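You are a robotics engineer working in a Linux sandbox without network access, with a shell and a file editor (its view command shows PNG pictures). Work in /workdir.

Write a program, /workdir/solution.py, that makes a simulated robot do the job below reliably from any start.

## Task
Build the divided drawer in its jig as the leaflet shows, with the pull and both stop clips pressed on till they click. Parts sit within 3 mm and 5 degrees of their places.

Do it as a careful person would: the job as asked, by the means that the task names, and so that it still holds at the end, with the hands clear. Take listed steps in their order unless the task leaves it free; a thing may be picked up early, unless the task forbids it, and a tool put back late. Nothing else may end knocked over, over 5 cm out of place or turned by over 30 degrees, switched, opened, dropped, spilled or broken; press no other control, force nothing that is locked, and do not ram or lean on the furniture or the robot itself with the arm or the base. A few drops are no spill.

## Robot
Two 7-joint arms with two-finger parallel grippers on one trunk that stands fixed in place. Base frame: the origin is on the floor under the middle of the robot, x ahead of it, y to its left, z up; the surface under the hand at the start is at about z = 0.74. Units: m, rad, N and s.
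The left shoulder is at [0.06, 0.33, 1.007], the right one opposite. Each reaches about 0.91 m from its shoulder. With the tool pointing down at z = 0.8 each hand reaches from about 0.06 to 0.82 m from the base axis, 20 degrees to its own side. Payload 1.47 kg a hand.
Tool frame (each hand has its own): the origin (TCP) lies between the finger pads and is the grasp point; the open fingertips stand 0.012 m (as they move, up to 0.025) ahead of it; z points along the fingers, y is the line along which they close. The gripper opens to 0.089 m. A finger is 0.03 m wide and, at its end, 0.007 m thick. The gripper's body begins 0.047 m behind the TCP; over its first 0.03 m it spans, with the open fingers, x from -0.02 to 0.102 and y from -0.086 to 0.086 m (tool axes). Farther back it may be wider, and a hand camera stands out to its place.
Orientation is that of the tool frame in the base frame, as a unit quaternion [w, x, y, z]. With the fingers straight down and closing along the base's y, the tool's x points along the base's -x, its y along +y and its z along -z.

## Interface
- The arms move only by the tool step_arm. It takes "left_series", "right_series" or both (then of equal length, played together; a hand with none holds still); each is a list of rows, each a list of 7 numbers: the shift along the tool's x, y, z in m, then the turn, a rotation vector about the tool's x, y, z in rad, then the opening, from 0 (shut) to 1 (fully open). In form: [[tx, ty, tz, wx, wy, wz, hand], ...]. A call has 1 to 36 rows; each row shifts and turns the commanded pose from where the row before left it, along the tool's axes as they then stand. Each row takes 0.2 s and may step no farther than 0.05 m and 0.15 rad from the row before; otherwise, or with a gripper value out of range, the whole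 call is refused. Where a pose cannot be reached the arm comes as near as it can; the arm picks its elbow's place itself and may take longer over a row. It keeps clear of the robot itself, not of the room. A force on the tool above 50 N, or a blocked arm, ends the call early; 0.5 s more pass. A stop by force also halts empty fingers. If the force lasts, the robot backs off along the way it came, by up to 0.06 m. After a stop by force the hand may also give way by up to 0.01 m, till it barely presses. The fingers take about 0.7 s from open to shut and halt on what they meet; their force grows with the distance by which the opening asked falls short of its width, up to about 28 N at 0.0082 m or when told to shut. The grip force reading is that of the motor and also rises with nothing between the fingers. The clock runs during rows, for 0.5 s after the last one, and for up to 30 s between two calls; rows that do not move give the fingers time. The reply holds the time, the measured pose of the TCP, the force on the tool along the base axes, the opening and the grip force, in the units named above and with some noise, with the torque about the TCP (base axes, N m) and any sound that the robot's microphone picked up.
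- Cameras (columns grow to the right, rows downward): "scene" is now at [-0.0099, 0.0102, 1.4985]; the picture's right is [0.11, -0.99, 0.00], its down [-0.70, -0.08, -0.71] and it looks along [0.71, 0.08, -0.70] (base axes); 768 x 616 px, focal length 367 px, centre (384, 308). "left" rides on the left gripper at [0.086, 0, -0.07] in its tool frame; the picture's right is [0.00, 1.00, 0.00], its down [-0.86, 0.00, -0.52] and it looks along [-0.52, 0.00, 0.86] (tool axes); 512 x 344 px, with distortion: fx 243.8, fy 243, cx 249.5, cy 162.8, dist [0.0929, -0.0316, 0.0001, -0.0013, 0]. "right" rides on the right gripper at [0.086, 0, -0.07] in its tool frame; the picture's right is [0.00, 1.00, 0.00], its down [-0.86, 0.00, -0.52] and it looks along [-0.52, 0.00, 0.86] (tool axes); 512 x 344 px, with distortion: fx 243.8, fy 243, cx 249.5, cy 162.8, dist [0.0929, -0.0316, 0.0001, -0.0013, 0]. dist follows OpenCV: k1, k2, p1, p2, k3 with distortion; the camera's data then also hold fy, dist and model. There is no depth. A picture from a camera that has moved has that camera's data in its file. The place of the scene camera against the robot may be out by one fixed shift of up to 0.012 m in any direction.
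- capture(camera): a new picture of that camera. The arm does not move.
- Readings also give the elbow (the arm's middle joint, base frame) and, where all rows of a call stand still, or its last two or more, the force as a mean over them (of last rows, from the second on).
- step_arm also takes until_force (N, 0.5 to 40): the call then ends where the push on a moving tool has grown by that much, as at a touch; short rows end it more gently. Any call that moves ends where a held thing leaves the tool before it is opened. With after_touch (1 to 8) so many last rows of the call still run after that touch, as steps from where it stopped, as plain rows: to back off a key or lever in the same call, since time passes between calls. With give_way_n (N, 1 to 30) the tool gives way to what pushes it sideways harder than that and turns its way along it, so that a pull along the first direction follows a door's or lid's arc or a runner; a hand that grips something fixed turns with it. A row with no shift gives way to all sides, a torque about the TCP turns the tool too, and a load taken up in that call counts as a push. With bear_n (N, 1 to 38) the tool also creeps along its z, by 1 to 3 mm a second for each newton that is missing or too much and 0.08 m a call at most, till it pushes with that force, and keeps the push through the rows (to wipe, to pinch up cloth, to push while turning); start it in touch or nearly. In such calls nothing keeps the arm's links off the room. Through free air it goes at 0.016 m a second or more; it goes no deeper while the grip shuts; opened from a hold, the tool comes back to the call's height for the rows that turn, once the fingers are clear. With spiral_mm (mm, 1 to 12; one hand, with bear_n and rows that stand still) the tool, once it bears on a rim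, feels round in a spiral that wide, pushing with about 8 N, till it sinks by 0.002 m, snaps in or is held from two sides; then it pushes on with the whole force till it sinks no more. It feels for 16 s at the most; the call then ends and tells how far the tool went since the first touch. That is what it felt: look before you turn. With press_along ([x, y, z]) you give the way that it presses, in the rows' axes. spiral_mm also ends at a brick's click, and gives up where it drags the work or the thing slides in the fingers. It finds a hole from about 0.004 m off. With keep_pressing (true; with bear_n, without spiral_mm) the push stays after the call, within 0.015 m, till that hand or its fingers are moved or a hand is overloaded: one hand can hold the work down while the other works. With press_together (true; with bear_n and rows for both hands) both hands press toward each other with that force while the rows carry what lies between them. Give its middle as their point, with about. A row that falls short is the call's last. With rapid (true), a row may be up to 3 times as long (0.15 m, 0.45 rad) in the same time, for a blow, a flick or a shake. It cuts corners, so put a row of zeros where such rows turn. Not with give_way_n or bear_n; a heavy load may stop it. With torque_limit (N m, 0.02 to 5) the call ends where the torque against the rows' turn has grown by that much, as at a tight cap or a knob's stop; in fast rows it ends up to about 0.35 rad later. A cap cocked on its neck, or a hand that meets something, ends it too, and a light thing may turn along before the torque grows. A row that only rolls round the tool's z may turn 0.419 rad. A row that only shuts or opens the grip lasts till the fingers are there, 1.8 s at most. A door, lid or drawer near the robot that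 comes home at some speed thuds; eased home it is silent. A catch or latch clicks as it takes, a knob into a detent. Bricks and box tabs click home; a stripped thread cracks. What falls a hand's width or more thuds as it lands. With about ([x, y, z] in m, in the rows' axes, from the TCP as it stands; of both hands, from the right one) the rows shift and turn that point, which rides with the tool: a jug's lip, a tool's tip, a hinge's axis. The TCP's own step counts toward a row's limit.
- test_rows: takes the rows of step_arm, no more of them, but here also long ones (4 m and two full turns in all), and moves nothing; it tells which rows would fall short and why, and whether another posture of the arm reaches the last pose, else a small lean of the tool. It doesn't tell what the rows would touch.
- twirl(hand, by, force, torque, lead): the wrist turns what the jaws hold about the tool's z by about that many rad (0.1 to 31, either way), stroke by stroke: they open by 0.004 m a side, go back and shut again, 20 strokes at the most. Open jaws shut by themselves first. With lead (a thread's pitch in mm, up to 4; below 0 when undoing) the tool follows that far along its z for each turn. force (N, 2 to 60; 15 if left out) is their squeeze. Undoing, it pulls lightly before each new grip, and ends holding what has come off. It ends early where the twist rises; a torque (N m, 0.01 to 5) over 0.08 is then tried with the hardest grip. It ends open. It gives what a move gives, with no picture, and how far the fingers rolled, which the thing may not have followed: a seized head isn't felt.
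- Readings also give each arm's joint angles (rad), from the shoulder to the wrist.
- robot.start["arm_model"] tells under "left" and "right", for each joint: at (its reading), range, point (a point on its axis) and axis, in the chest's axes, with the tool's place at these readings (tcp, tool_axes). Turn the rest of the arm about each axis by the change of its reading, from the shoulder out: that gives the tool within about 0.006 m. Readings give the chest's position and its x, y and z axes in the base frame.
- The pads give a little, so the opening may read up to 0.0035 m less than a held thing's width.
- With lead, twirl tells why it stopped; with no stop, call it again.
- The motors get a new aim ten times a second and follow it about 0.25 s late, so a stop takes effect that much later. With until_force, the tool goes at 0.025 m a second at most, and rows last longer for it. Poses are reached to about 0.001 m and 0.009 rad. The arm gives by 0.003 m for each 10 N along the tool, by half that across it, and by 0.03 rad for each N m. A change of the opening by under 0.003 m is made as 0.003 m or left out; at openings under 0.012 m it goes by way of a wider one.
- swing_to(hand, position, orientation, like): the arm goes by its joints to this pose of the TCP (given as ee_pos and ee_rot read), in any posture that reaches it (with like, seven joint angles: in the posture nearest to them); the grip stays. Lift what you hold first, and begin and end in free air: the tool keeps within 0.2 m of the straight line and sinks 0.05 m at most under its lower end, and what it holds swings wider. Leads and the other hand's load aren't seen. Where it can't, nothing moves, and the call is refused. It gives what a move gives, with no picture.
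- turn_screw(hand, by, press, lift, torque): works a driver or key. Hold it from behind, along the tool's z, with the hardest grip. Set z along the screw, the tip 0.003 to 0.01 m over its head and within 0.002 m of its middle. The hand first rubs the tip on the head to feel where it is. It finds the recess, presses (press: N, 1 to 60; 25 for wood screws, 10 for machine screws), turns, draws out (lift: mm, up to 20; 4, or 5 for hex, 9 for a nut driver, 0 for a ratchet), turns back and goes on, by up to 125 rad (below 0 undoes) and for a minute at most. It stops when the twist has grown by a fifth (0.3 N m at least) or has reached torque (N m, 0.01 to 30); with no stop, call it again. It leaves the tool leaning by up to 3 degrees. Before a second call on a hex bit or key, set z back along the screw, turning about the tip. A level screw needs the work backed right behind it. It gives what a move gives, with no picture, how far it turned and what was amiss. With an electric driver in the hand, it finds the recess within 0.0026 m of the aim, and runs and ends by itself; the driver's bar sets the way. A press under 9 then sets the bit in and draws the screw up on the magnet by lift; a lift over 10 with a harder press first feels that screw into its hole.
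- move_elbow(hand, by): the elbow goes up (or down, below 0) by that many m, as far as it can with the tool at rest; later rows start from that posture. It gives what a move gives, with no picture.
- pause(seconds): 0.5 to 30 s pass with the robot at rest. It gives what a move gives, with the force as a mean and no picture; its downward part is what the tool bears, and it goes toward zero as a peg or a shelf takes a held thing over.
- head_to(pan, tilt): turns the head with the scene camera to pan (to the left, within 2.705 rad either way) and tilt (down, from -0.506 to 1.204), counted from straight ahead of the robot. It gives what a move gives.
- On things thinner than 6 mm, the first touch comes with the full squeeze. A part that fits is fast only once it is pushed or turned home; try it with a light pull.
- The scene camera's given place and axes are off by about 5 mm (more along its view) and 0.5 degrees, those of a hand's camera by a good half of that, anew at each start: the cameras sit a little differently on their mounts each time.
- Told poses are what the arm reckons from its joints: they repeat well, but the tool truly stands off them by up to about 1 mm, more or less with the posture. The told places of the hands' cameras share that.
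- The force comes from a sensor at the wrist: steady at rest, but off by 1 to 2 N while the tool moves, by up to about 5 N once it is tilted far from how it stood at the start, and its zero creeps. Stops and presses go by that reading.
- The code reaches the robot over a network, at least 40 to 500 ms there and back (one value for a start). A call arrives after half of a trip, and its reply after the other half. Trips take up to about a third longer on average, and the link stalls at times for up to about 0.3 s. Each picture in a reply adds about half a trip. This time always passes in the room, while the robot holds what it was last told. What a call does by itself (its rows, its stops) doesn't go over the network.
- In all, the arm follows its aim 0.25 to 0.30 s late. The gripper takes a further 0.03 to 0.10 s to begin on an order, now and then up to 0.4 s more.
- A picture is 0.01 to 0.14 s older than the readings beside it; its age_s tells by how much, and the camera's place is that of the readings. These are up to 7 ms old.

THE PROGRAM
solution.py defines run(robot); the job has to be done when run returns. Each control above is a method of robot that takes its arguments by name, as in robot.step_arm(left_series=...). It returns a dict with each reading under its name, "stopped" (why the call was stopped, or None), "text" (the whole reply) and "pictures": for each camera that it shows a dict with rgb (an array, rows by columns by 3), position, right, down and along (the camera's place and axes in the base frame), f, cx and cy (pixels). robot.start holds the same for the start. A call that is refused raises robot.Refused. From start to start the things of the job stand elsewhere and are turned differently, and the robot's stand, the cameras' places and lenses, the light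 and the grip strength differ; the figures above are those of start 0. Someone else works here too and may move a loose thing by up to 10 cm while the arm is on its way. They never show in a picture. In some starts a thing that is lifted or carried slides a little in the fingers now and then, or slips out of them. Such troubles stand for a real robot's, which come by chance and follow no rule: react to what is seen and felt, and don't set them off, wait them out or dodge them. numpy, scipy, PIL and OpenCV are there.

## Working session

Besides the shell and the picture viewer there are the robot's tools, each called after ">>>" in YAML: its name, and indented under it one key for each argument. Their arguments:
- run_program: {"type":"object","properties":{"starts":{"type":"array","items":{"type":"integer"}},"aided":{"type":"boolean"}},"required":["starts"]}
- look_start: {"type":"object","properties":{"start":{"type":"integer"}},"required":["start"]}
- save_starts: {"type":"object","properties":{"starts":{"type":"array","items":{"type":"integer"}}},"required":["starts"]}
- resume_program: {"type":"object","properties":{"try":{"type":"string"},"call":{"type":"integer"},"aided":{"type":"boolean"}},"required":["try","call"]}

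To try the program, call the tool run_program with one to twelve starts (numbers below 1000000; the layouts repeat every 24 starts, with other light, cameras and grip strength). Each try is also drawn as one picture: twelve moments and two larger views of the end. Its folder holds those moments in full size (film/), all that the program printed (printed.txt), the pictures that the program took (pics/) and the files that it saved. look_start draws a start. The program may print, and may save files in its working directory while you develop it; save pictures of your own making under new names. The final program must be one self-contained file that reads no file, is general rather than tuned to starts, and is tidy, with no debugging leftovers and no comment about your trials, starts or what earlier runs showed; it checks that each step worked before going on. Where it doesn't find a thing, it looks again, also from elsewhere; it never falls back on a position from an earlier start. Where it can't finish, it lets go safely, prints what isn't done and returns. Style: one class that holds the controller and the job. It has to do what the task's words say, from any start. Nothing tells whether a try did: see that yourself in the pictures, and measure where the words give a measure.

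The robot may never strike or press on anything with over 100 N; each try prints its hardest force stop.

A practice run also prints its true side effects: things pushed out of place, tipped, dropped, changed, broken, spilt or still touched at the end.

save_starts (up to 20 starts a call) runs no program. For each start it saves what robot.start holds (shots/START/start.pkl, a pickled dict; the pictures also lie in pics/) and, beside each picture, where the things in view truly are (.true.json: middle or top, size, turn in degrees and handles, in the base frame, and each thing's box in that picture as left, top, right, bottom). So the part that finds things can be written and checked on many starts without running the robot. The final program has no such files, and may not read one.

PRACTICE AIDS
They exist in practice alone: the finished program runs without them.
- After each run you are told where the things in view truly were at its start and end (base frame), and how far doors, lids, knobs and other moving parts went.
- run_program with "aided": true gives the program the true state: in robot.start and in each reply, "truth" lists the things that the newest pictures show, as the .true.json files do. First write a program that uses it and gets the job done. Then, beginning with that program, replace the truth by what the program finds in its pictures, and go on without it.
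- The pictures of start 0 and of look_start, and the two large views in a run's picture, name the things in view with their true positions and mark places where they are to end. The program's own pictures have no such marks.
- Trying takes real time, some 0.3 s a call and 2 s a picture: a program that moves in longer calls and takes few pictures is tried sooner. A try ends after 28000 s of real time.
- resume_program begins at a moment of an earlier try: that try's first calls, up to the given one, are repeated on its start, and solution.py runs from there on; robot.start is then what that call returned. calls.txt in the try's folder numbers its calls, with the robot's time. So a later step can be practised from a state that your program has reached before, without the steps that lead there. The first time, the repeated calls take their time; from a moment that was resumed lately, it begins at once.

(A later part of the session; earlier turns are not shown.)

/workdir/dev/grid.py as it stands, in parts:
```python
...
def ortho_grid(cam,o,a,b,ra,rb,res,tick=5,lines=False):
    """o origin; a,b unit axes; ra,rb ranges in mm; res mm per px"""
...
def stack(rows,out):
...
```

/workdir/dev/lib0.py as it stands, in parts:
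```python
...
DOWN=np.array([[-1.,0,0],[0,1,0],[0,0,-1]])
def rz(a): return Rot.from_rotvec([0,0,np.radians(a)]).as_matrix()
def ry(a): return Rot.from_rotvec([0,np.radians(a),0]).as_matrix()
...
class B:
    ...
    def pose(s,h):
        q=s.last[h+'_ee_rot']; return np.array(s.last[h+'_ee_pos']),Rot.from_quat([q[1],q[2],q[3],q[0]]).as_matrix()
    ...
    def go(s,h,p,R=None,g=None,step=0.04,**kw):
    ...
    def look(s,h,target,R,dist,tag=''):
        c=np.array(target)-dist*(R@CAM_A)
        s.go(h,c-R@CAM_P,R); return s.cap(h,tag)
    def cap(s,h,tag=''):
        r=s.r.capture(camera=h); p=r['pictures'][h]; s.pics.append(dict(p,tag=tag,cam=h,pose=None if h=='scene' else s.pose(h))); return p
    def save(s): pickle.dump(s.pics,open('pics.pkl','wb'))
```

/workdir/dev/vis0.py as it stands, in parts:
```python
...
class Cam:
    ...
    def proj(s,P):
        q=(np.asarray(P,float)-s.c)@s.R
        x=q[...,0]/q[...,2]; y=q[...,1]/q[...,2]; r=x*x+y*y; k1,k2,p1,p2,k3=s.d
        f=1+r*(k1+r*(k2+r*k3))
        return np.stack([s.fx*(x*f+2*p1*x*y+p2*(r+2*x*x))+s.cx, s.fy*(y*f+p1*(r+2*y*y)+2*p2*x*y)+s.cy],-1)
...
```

View /workdir/dev/a.png

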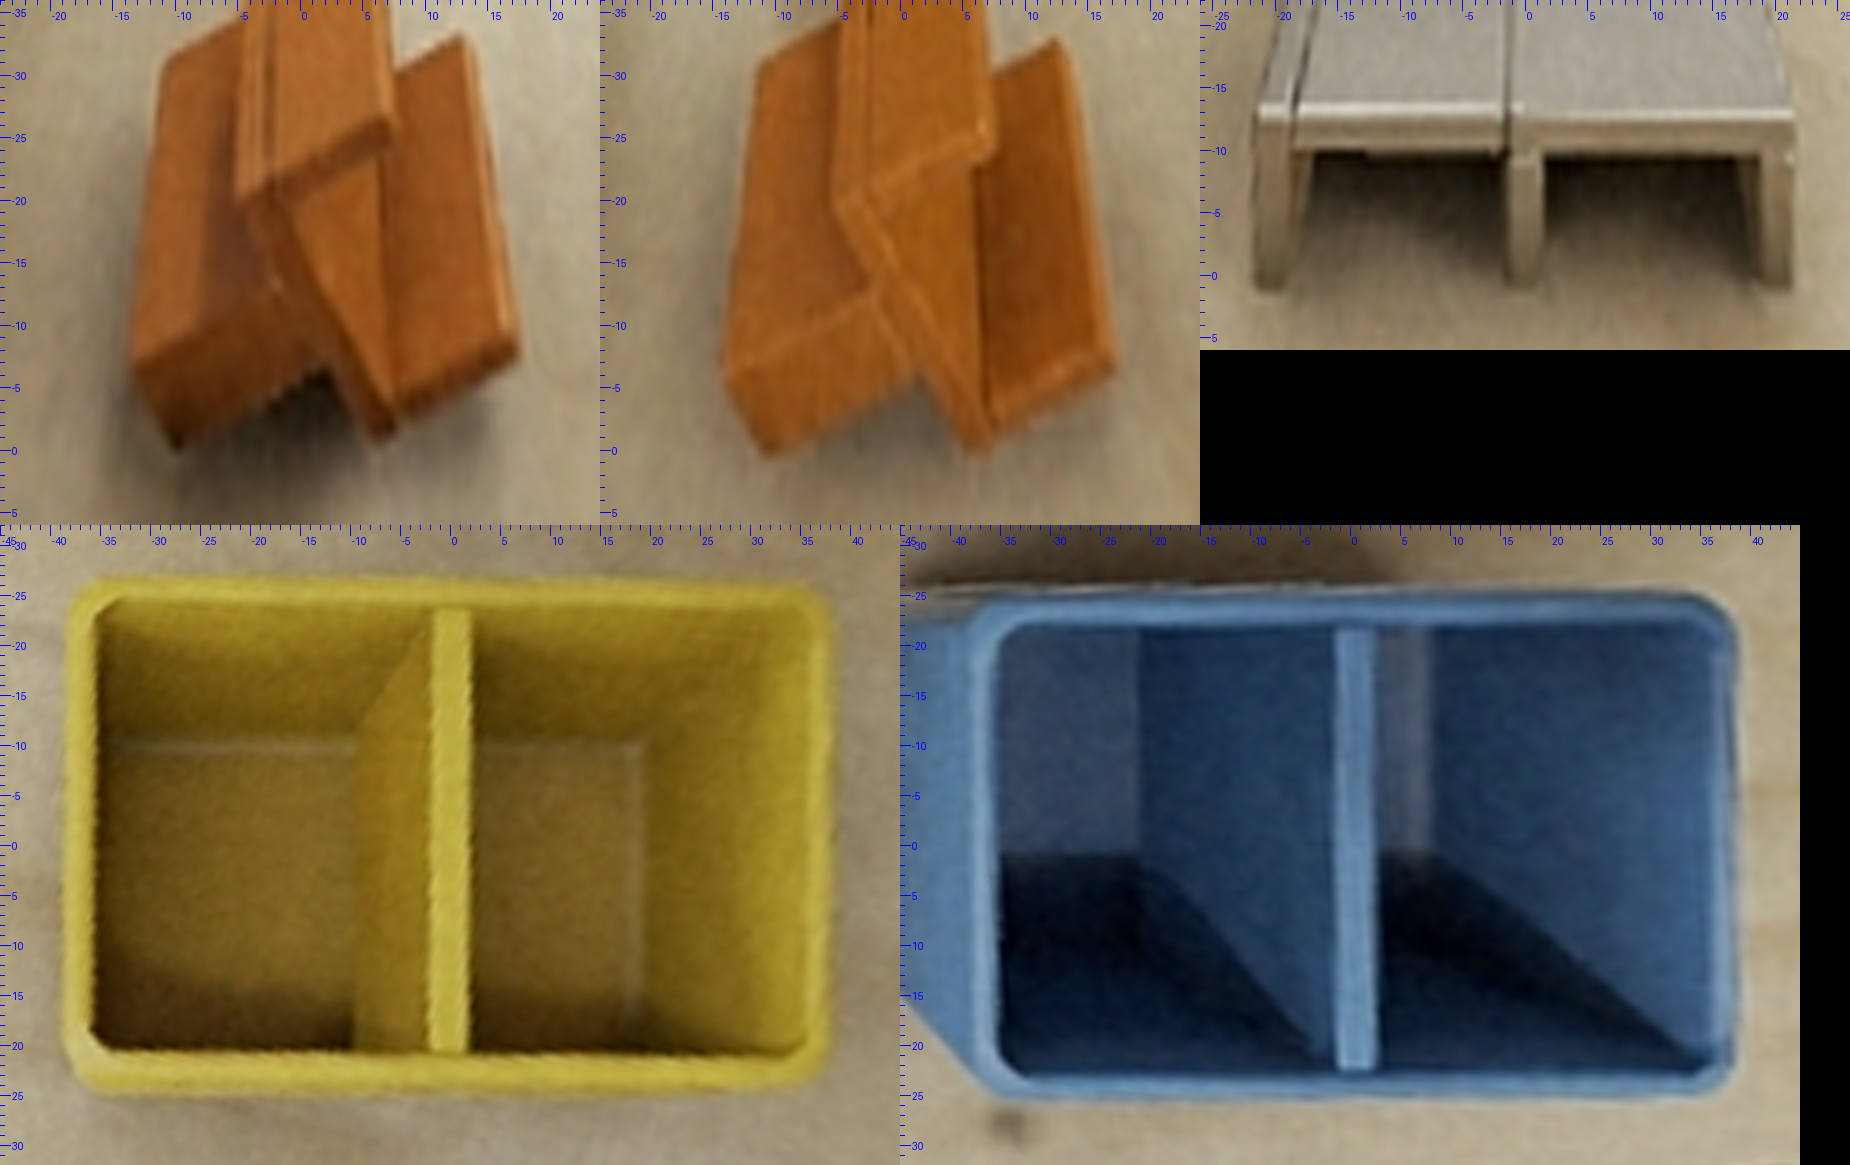

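```bash
cd /workdir; cat > /tmp/a.py <<'E'
import sys; sys.path.insert(0,'dev')
from vis0 import *
np.set_printoptions(precision=1,suppress=True,linewidth=200)
for s in list(range(8))+[24,25,26]:
    d=pickle.load(open(f'shots/{s}/start.pkl','rb')); o=f'{s:2d} '
    for h in('left','right'):
        p=d['pictures'][h]; q=d[h+'_ee_rot']; R=Rot.from_quat([*q[1:],q[0]]).as_matrix()
        o+=f"{R.T@(p['position']-d[h+'_ee_pos'])*1000} {R.T@p['along']*1000} f{p['f']} {p['cx']} k{p['dist'][0]} | "
    print(o,d['pictures']['scene']['f'],d['pictures']['scene']['position'])
P=pickle.load(open('runs/005_start1/pics.pkl','rb'))
for h in('left','right'):
    A=[];b=[]
    for p in P:
        if p['cam']==h:
            tp,tR=p['pose']; A.append(np.hstack([tR,np.eye(3)])); b.append(p['position']-tp)
    A=np.vstack(A);b=np.concatenate(b); x=np.linalg.lstsq(A,b,rcond=None)[0]; print(h,x*1000,np.std(A@x-b)*1000)
# leaflet geometry
P=pickle.load(open('runs/004_start1/pics.pkl','rb')); x=np.load('dev/cal005.npy')
from PIL import Image
Image.fromarray(P[0]['rgb']).save('dev/a.png')
def tri(obs):
    f=lambda X:np.concatenate([Cam(P[i],x[6:12]).proj(X)-np.array(uv) for i,uv in obs]); s=least_squares(f,[0.66,0.1,0.9]); return s.x*1000,s.fun
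def uv(col,row,px,py): return (511-(100+(px-640*col)/2),343-(60+(py-568*row)/2))
print('num2 top',tri([(1,uv(0,0,494,130)),(2,uv(1,0,804,128))]))
print('num3 top',tri([(3,uv(2,0,1451,131)),(2,uv(1,0,1145,125))]))
print('bottom 7/8',tri([(7,uv(0,2,488,1547)),(8,uv(1,2,793,1548))]))
print('bottom 8/9',tri([(9,uv(2,2,1443,1549)),(8,uv(1,2,1135,1550))]))
E
python3 /tmp/a.py
```

```text
 0 [ 86.3  -1.3 -69.5] [-516.2   -0.7  856.5] f243.8 249.5 k0.0929 | [ 86.4  -0.6 -69.4] [-517.    -0.2  856. ] f243.8 249.5 k0.0929 |  367.2 [-0.   0.   1.5]
 1 [ 85.6  -1.1 -69.4] [-516.5    1.   856.3] f243.8 249.5 k0.0929 | [ 85.9  -0.3 -69. ] [-517.4    0.5  855.8] f243.8 249.5 k0.0929 |  308.2 [-0.  -0.   1.5]
 2 [ 85.8   0.8 -69.3] [-515.8    0.   856.7] f243.8 249.5 k0.0929 | [ 86.1   0.4 -69.3] [-516.6   -1.3  856.2] f243.8 249.5 k0.0929 |  364.5 [-0.   0.   1.5]
 3 [ 87.    0.6 -69.5] [-516.1   -1.3  856.6] f243.8 249.5 k0.0929 | [ 86.5   0.4 -69.1] [-515.7   -0.7  856.9] f243.8 249.5 k0.0929 |  388.4 [-0.   0.   1.5]
 4 [ 86.5  -0.8 -69.6] [-516.7    1.2  856.2] f243.8 249.5 k0.0929 | [ 86.4  -0.6 -69.4] [-515.5    1.4  856.9] f243.8 249.5 k0.0929 |  393.1 [-0.   0.   1.5]
 5 [ 85.1   0.1 -69.6] [-518.3    1.3  855.2] f243.8 249.5 k0.0929 | [ 85.6  -0.  -69.4] [-518.1    1.7  855.4] f243.8 249.5 k0.0929 |  288.3 [-0.   0.   1.5]
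 6 [ 85.6   1.  -69.6] [-517.7    0.1  855.6] f243.8 249.5 k0.0929 | [ 86.1   0.4 -69.6] [-517.3    1.4  855.8] f243.8 249.5 k0.0929 |  355.9 [-0.   0.   1.5]
 7 [ 85.5   0.4 -69.8] [-516.9    0.3  856.1] f243.8 249.5 k0.0929 | [ 85.9   0.3 -69.2] [-516.8   -0.1  856.1] f243.8 249.5 k0.0929 |  300.5 [-0.  -0.   1.5]
24 [ 87.3   0.6 -69.4] [-516.7    1.5  856.2] f243.8 249.5 k0.0929 | [ 86.7   0.  -69.5] [-516.6    2.3  856.2] f243.8 249.5 k0.0929 |  357.8 [-0.   0.   1.5]
25 [ 86.2   0.8 -69.5] [-517.4    0.3  855.7] f243.8 249.5 k0.0929 | [ 86.5   0.4 -69.2] [-518.8    0.8  854.9] f243.8 249.5 k0.0929 |  313.2 [-0.  -0.   1.5]
26 [ 87.3  -0.1 -69.2] [-519.    -0.6  854.8] f243.8 249.5 k0.0929 | [ 86.8  -0.2 -69.3] [-518.1   -1.1  855.3] f243.8 249.5 k0.0929 |  343.4 [-0.  -0.   1.5]
left [ 86.2  -0.2 -70.4   0.4  -0.8  -1.3] 0.3344830297494998
right [ 86.2  -0.1 -69.5   0.5  -0.3  -0.3] 0.32367202385725113
num2 top (array([717.8, 143.6, 978. ]), array([ 0. , -0.8, -0. ,  0.8]))
num3 top (array([717.1,   9.8, 977.8]), array([-0.,  0., -0., -0.]))
bottom 7/8 (array([589.8, 146.2, 749.5]), array([ 0. , -0.6,  0. ,  0.6]))
bottom 8/9 (array([590.5,  12.7, 748.2]), array([-0., -0., -0.,  0.]))
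```

```bash
cd /workdir; cat > /tmp/body.py <<'E'
def run(robot):
    b=B(robot)
    S={'left':np.array([0.06,0.33,1.007]),'right':np.array([0.06,-0.33,1.007])}
    def rep(h):
        p,R=b.pose(h); z=R[:,2]; F=p-0.247*z-S[h]; u=F-(F@z)*z; r=np.linalg.norm(u); u/=r
        tw=np.degrees(np.arctan2(np.cross(u,R[:,0])@z,u@R[:,0]))
        print('   q',np.round(np.degrees(b.last[h+'_joint angles'])),'twist',round(tw),'stretch %.3f'%np.hypot(F@z,r-0.076),'elbow',b.last[h+'_elbow'])
    b.go('left',[0.40,0.12,0.98],DOWN); rep('left')
    R=rz(90)@ry(-50)@DOWN
    b.go('right',[0.40,-0.25,1.05],rz(-90)@DOWN); rep('right')
    b.go('right',[0.40,-0.25,1.05],rz(-180)@DOWN); rep('right')
    b.go('right',[0.40,-0.25,1.05],rz(-270)@DOWN); rep('right')
    b.look('right',[0.40,0.12,1.07],rz(90)@ry(-59)@DOWN,0.3,'side'); rep('right'); b.pics[-1]['other']=b.pose('left')
    b.go('left',[0.40,0.12,0.98],rz(90)@DOWN,0.3); rep('left')
    b.look('right',[0.40,0.12,1.0],rz(90)@ry(-59)@DOWN,0.25,'front'); b.pics[-1]['other']=b.pose('left')
    b.go('left',[0.40,0.12,0.98],rz(180)@DOWN,0.3); rep('left')
    b.go('left',[0.40,0.12,0.98],rz(270)@DOWN,0.3); rep('left')
    b.cap('right','back'); b.pics[-1]['other']=b.pose('left')
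    b.go('right',[0.40,-0.35,1.0],rz(180)@DOWN); rep('right')
    b.go('left',[0.40,0.3,0.98],rz(180)@DOWN,0.3); rep('left')
    for p,yaw,lean in (([0.7,0.4,0.9],180,40),([0.75,0.1,0.9],90,40),([0.78,0.05,0.86],90,45),([0.6,0.3,0.95],180,0),([0.71,-0.1,0.9],180,40),([0.3,0.55,1.0],180,0)):
        b.go('left',p,rz(yaw)@DOWN@ry(lean)); rep('left')
    for p,yaw,lean in (([0.7,-0.35,0.95],180,0),([0.7,-0.3,0.95],270,0),([0.71,-0.204,0.9],360,0),([0.66,-0.254,0.9],360,0),([0.66,-0.3,0.9],270,0),([0.88,-0.45,0.87],180,45),([0.65,-0.5,0.87],180,60),([0.6,-0.5,0.87],100,60),([0.6,-0.5,0.87],180,-35),([0.6,-0.45,0.87],260,60),([0.4,-0.35,1.0],180,0)):
        b.go('right',p,rz(yaw)@DOWN@ry(lean)); rep('right')
    b.save()
E
cat dev/lib0.py /tmp/body.py > solution.py; sed -i "s/^        print('go',h,np.round(p,4),'err'.*/        print('go',h[0],np.round(p,2),'err %.1f mm %.1f deg'%(np.linalg.norm(p1-p)*1000,np.linalg.norm(Rot.from_matrix(R1@R.T).as_rotvec())*57.3),end='')/" solution.py
```

```text
(no output)
```

>>> run_program:
  starts: [13]

```text
start 13: the program ran to its end; ended at 76 s after 31 calls; force stops 0; side effects: none; picture: runs/007_start13/film.png
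truly, at the start (base frame, m): drawer front middle [0.7, 0.445, 0.778], turned 0.0 degrees; drawer back middle [0.7, 0.395, 0.778], turned 0.0 degrees; drawer side middle [0.71, -0.238, 0.774], turned 0.0 degrees; short divider middle [0.705, 0.252, 0.765], turned 0.0 degrees; long divider middle [0.7, 0.345, 0.765], turned 0.0 degrees; drawer side middle [0.71, -0.285, 0.774], turned 0.0 degrees; short divider middle [0.705, -0.192, 0.765], turned 0.0 degrees; long divider middle [0.7, 0.298, 0.765], turned 0.0 degrees; drawer bin middle [0.871, -0.466, 0.762], turned -37.0 degrees; drawer bin middle [0.668, -0.415, 0.762], turned -98.0 degrees; drawer bin middle [0.793, -0.373, 0.762], turned -2.0 degrees; stop clip middle [0.569, 0.059, 0.75], turned 143.0 degrees; stop clip middle [0.538, -0.011, 0.75], turned -130.0 degrees; edge pull middle [0.565, -0.436, 0.747], turned -180.0 degrees; drawer bottom middle [0.71, 0.03, 0.747], turned -90.0 degrees
truly, at the end (base frame, m): drawer front middle [0.7, 0.445, 0.778], turned 0.0 degrees; drawer back middle [0.7, 0.395, 0.778], turned 0.0 degrees; drawer side middle [0.71, -0.238, 0.774], turned 0.0 degrees; short divider middle [0.705, 0.252, 0.765], turned 0.0 degrees; long divider middle [0.7, 0.345, 0.765], turned 0.0 degrees; drawer side middle [0.71, -0.285, 0.774], turned 0.0 degrees; short divider middle [0.705, -0.192, 0.765], turned 0.0 degrees; long divider middle [0.7, 0.298, 0.765], turned 0.0 degrees; drawer bin middle [0.871, -0.466, 0.762], turned -37.0 degrees; drawer bin middle [0.668, -0.415, 0.762], turned -98.0 degrees; drawer bin middle [0.793, -0.373, 0.762], turned -2.0 degrees; stop clip middle [0.569, 0.059, 0.75], turned 143.0 degrees; stop clip middle [0.538, -0.011, 0.75], turned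 -130.0 degrees; edge pull middle [0.565, -0.436, 0.747], turned -180.0 degrees; drawer bottom middle [0.71, 0.03, 0.747], turned -90.0 degrees; drawer leaflet middle [1.013, 0.025, 0.873], turned -98.0 degrees
   77.   35.] twist -5 stretch 0.345 elbow [0.03, 0.5109, 1.242]
go l [0.7 0.4 0.9] err 0.6 mm 0.3 deg   q [-62.  38.  56. 112. -77.  16.  47.] twist 9 stretch 0.430 elbow [0.1938, 0.4871, 1.2211]
go l [0.75 0.1  0.9 ] err 2.3 mm 0.3 deg   q [-23.  81.  84.  54. -43.  72. -66.] twist 81 stretch 0.623 elbow [0.3479, 0.393, 1.0492]
go l [0.78 0.05 0.86] err 2.8 mm 0.8 deg   q [  0.  83.  59.  22. -15.  73. -80.] twist 83 stretch 0.649 elbow [0.354, 0.284, 1.0141]
go l [0.6  0.3  0.95] err 299.1 mm 91.6 deg   q [ 12.  89.  67.  -3. -26.  84. -76.] twist 76 stretch 0.632 elbow [0.3368, 0.222, 0.9939]
go l [ 0.71 -0.1   0.9 ] err 179.4 mm 83.7 deg   q [ 13.  89.  67.  -4. -26.  84. -76.] twist 76 stretch 0.631 elbow [0.3359, 0.2181, 0.9929]
go l [0.3  0.55 1.  ] err 687.2 mm 91.0 deg   q [ 12.  89.  67.  -3. -26.  84. -75.] twist 75 stretch 0.632 elbow [0.3369, 0.2209, 0.9928]
go r [ 0.7  -0.35  0.95] err 0.9 mm 0.2 deg   q [-143.  -69.   89.   65.   71.  100.  -30.] twist -2 stretch 0.596 elbow [0.31, -0.2089, 1.114]
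go r [ 0.7  -0.3   0.95] err 1.1 mm 0.2 deg   q [-138.  -65.   95.   66.   65.   96. -114.] twist -87 stretch 0.596 elbow [0.2949, -0.1919, 1.128]
go r [ 0.71 -0.2   0.9 ] err 1.5 mm 0.3 deg   q [-158.  -44.  163.   66.   13.   72. -175.] twist -169 stretch 0.603 elbow [0.2878, -0.2569, 1.1839]
go r [ 0.66 -0.25  0.9 ] err 1.5 mm 0.3 deg   q [-167.  -29.  172.   89.    4.   62. -175.] twist -173 stretch 0.545 elbow [0.2449, -0.2941, 1.2371]
go r [ 0.66 -0.3   0.9 ] err 0.9 mm 0.5 deg   q [-144.  -37.  136.   88.   27.   67. -103.] twist -87 stretch 0.545 elbow [0.247, -0.238, 1.2199]
go r [ 0.88 -0.45  0.87] err 0.5 mm 0.1 deg   q [-166.  -66.  139.   60.   77.   30.  -50.] twist -14 stretch 0.603 elbow [0.344, -0.296, 1.0908]
go r [ 0.65 -0.5   0.87] err 0.4 mm 0.2 deg   q [-147.  -31.  126.  124.  136.   39. -129.] twist -44 stretch 0.373 elbow [0.233, -0.27, 1.2421]
go r [ 0.6  -0.5   0.87] err 0.2 mm 0.2 deg   q [-142.  -69.  123.   76.  169.  -49.  -83.] twist 89 stretch 0.429 elbow [0.3099, -0.191, 1.088]
go r [ 0.6  -0.5   0.87] err 1.0 mm 64.6 deg   q [-175.  -56.  155.   56.  175.  -67. -146.] twist 32 stretch 0.472 elbow [0.3301, -0.3298, 1.1321]
go r [ 0.6  -0.45  0.87] err 41.0 mm 117.6 deg   q [-176.  -40.  160.   78.  174.  -48. -159.] twist 17 stretch 0.424 elbow [0.288, -0.331, 1.1981]
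go r [ 0.4  -0.35  1.  ] err 86.8 mm 12.1 deg   q [-172.  -12.  166.  103.  176.  -59. -176.] twist 0 stretch 0.358 elbow [0.1741, -0.3282, 1.2818]
```

```bash
cd /workdir; head -9 runs/007*/printed.txt; cat > /tmp/a.py <<'E'
import sys; sys.path.insert(0,'dev')
from vis0 import *
from grid import *
P=pickle.load(open('runs/007_start13/pics.pkl','rb'))
r=[]
p,R=P[0]['other']; r.append(ortho_grid(Cam(P[0]),p,R[:,0],R[:,2],(-110,130),(-300,40),0.4,20))
p,R=P[1]['other']; r.append(ortho_grid(Cam(P[1]),p,R[:,1],R[:,2],(-80,80),(-130,40),0.25,10))
p,R=P[2]['other']; r.append(ortho_grid(Cam(P[2]),p,R[:,1],R[:,2],(-80,80),(-130,40),0.25,10))
stack([r],'dev/a.png')
E
python3 /tmp/a.py
```

```text
go l [0.4  0.12 0.98] err 1.1 mm 0.3 deg   q [ -67.   44.  115.  127.  -40.   79. -114.] twist 148 stretch 0.390 elbow [0.178, 0.4849, 1.2321]
go r [ 0.4  -0.25  1.05] err 0.5 mm 0.2 deg   q [ -58.  -47.   49.  125.   34.   90. -110.] twist -77 stretch 0.398 elbow [-0.0069, -0.1459, 1.231]
go r [ 0.4  -0.25  1.05] err 0.3 mm 0.4 deg   q [-77. -65.  51. 123.  47. 105. -34.] twist 13 stretch 0.399 elbow [0.0429, -0.074, 1.158]
go r [ 0.4  -0.25  1.05] err 0.2 mm 0.3 deg   q [-92. -82.  47. 121.  57. 121.  45.] twist 103 stretch 0.398 elbow [0.109, -0.047, 1.0848]
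go r [ 0.4  -0.08  1.11] err 0.9 mm 0.3 deg   q [-80. -65.  51. 133.  99. 132.  70.] twist 123 stretch 0.338 elbow [0.0551, -0.076, 1.1631]
go l [0.4  0.12 0.98] err 1.1 mm 0.2 deg   q [-84.  27. 124. 128. -24.  70. -38.] twist 58 stretch 0.392 elbow [0.1151, 0.4321, 1.2811]
go r [ 0.4  -0.03  1.04] err 0.8 mm 0.3 deggo l [0.4  0.12 0.98] err 0.8 mm 0.2 deg   q [-100.   20.  136.  129.  -15.   66.   44.] twist -32 stretch 0.390 elbow [0.0849, 0.3992, 1.2948]
go l [0.4  0.12 0.98] err 1.1 mm 0.4 deg   q [-114.   16.  148.  129.   -9.   65.  130.] twist -122 stretch 0.390 elbow [0.0692, 0.3771, 1.3011]
go r [ 0.4  -0.35  1.  ] err 0.7 mm 0.3 deg   q [-94. -74.  54. 131.  53. 104. -55.] twist -4 stretch 0.358 elbow [0.122, -0.0609, 1.118]
```

View /workdir/dev/a.png

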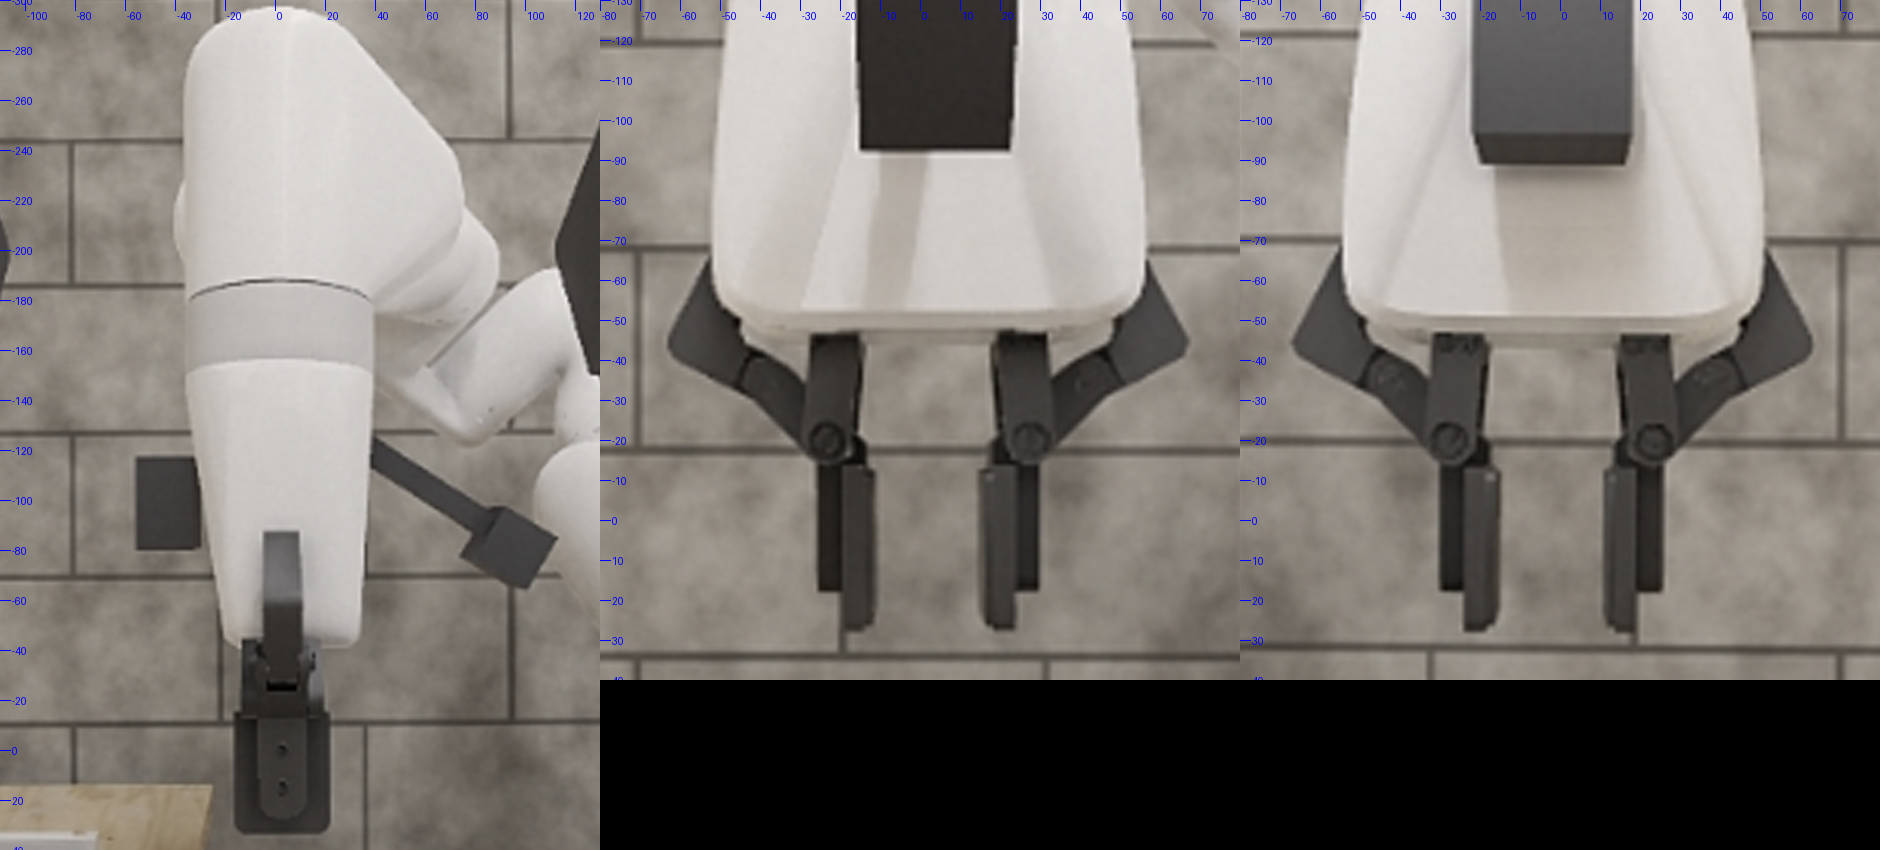

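```bash
cd /workdir; ls; ls dev runs; cat dev/lib0.py; cat dev/vis0.py; cat dev/grid.py dev/mont.py
```

```text
dev
pics
runs
shots
solution.py
start0
dev:
a.png
b.png
c.png
cal005.npy
d.png
grid.py
lib0.py
m0.png
m1.png
mont.py
vis0.py

runs:
002_start1
004_start1
005_start1
006_start1
007_start13
import numpy as np, cv2, pickle
from scipy.spatial.transform import Rotation as Rot
DOWN=np.array([[-1.,0,0],[0,1,0],[0,0,-1]])
def rz(a): return Rot.from_rotvec([0,0,np.radians(a)]).as_matrix()
def ry(a): return Rot.from_rotvec([0,np.radians(a),0]).as_matrix()
def rx(a): return Rot.from_rotvec([np.radians(a),0,0]).as_matrix()
CAM_P=np.array([0.086,0,-0.07]); CAM_A=np.array([-0.516,0,0.8566])
class B:
    def __init__(s,robot):
        s.r=robot; s.last=robot.start; s.grip={h:min(1,robot.start[h+'_grip_width']/0.0888) for h in('left','right')}; s.pics=[]
    def pose(s,h):
        q=s.last[h+'_ee_rot']; return np.array(s.last[h+'_ee_pos']),Rot.from_quat([q[1],q[2],q[3],q[0]]).as_matrix()
    def rows(s,p0,R0,p1,R1,g,step=0.04,turn=0.13):
        rv=Rot.from_matrix(R0.T@R1).as_rotvec()
        n=max(1,int(np.ceil(max(np.linalg.norm(p1-p0)/step,np.linalg.norm(rv)/turn))))
        out=[];R=R0
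        for i in range(n):
            out.append([*map(float,R.T@(p1-p0)/n),*map(float,rv/n),float(g)]); R=R@Rot.from_rotvec(rv/n).as_matrix()
        return out
    def go(s,h,p,R=None,g=None,step=0.04,**kw):
        p0,R0=s.pose(h)
        if R is None:R=R0
        if g is not None:s.grip[h]=g
        rows=s.rows(p0,R0,np.array(p,float),R,s.grip[h],step)
        for i in range(0,len(rows),36):
            s.last=s.r.step_arm(**{h+'_series':rows[i:i+36]},**kw)
            if s.last['stopped']: print('STOP',s.last['stopped']);break
        p1,R1=s.pose(h)
        print('go',h,np.round(p,4),'err',np.round((p1-p)*1000,1),np.round(Rot.from_matrix(R1@R.T).as_rotvec()*57.3,1),'F',s.last[h+'_ft_force'],'w',s.last[h+'_grip_width'],'pics',list(s.last.get('pictures',{})),'t',s.last['time'])
        return s.last
    def look(s,h,target,R,dist,tag=''):
        c=np.array(target)-dist*(R@CAM_A)
        s.go(h,c-R@CAM_P,R); return s.cap(h,tag)
    def cap(s,h,tag=''):
        r=s.r.capture(camera=h); p=r['pictures'][h]; s.pics.append(dict(p,tag=tag,cam=h,pose=None if h=='scene' else s.pose(h))); return p
    def save(s): pickle.dump(s.pics,open('pics.pkl','wb'))
import numpy as np, cv2, pickle
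from scipy.spatial.transform import Rotation as Rot
from scipy.ndimage import map_coordinates, gaussian_filter
from scipy.optimize import least_squares
class Cam:
    def __init__(s,p,corr=None):
        s.p=p; s.rgb=p['rgb']
        R=np.array([p['right'],p['down'],p['along']]).T
        u,_,v=np.linalg.svd(R); s.R0=u@v; s.c0=np.array(p['position'],float)
        s.fx=p['f']; s.fy=p.get('fy',p['f']); s.cx=p['cx']; s.cy=p['cy']; s.d=np.array(p.get('dist',[0]*5),float)
        s.set(np.zeros(6) if corr is None else corr)
    def set(s,c):
        s.c=s.c0+s.R0@c[:3]; s.R=s.R0@Rot.from_rotvec(c[3:6]).as_matrix()
    def proj(s,P):
        q=(np.asarray(P,float)-s.c)@s.R
        x=q[...,0]/q[...,2]; y=q[...,1]/q[...,2]; r=x*x+y*y; k1,k2,p1,p2,k3=s.d
        f=1+r*(k1+r*(k2+r*k3))
        return np.stack([s.fx*(x*f+2*p1*x*y+p2*(r+2*x*x))+s.cx, s.fy*(y*f+p1*(r+2*y*y)+2*p2*x*y)+s.cy],-1)
    def ortho(s,o,a,b,na,nb,res,interp=cv2.INTER_CUBIC):
        i,j=np.meshgrid(np.arange(na),np.arange(nb))
        P=np.array(o)+i[...,None]*res*np.array(a)+j[...,None]*res*np.array(b)
        uv=s.proj(P).astype(np.float32)
        return cv2.remap(s.rgb,uv[...,0],uv[...,1],interp)
def edge_search(cam,P,T,reach,sm=0.7):
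    img=cam.__dict__.setdefault('f32',gaussian_filter(cam.rgb.astype(np.float32),(sm,sm,0)))
    uv=cam.proj(P); t=cam.proj(P+T*1e-4)-uv; t/=np.linalg.norm(t,axis=1,keepdims=True); n=np.stack([-t[:,1],t[:,0]],1)
    ss=np.arange(-reach,reach+.01,0.25)
    prof=0
    for k in(-1,0,1):
        q=uv[:,None]+n[:,None]*ss[None,:,None]+t[:,None]*k
        prof=prof+np.stack([map_coordinates(img[...,c],[q[...,1],q[...,0]],order=3,mode='nearest',prefilter=False) for c in range(3)],-1)/3
    g=np.linalg.norm(np.gradient(prof,axis=1),axis=2)*4
    i=np.clip(g.argmax(1),1,len(ss)-2); r=np.arange(len(i)); a,b,c=g[r,i-1],g[r,i],g[r,i+1]
    off=ss[i]+0.25*0.5*(a-c)/np.minimum(a-2*b+c,-1e-6)
    h,w=img.shape[:2]
    dark=(prof.max(2).min(1)<62)
    ok=(uv[:,0]>reach)&(uv[:,0]<w-reach)&(uv[:,1]>reach)&(uv[:,1]<h-reach)&(b>3)&(np.abs(off)<reach-0.3)&(((P-cam.c)@cam.R[:,2])>0.02)
    return uv+n*off[:,None],n,ok,b,dark
import numpy as np, cv2
from PIL import Image, ImageDraw
def ortho_grid(cam,o,a,b,ra,rb,res,tick=5,lines=False):
    """o origin; a,b unit axes; ra,rb ranges in mm; res mm per px"""
    o=np.array(o,float);a=np.array(a,float);b=np.array(b,float)
    na=int((ra[1]-ra[0])/res);nb=int((rb[1]-rb[0])/res)
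    im=cam.ortho(o+a*ra[0]/1000+b*rb[0]/1000,a,b,na,nb,res/1000)
    I=Image.fromarray(im);d=ImageDraw.Draw(I)
    for v in range(int(np.ceil(ra[0])),int(ra[1])+1):
        x=(v-ra[0])/res
        if v%tick==0: d.line([x,0,x,nb if lines else 10],fill=(0,0,255)); d.text((x+2,10),str(v),fill=(0,0,255))
        elif res<0.2: d.line([x,0,x,4],fill=(0,0,255))
    for v in range(int(np.ceil(rb[0])),int(rb[1])+1):
        y=(v-rb[0])/res
        if v%tick==0: d.line([0,y,na if lines else 10,y],fill=(0,0,255)); d.text((12,y-5),str(v),fill=(0,0,255))
        elif res<0.2: d.line([0,y,4,y],fill=(0,0,255))
    return I
def stack(rows,out):
    W=max(sum(i.size[0] for i in r) for r in rows);H=sum(max(i.size[1] for i in r) for r in rows)
    I=Image.new('RGB',(W,H));y=0
    for r in rows:
        x=0
        for i in r: I.paste(i,(x,y));x+=i.size[0]
        y+=max(i.size[1] for i in r)
    I.save(out)
import sys,pickle,numpy as np
from PIL import Image,ImageDraw
def mont(ims,cols,out,scale=1,labels=None):
    w,h=ims[0].size; w=int(w*scale);h=int(h*scale)
    W=Image.new('RGB',(w*cols,h*((len(ims)+cols-1)//cols)))
    for i,im in enumerate(ims):
        im=im.resize((w,h),Image.LANCZOS)
        if labels: ImageDraw.Draw(im).text((3,3),str(labels[i]),fill=(255,0,255))
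        W.paste(im,(w*(i%cols),h*(i//cols)))
    W.save(out)
```

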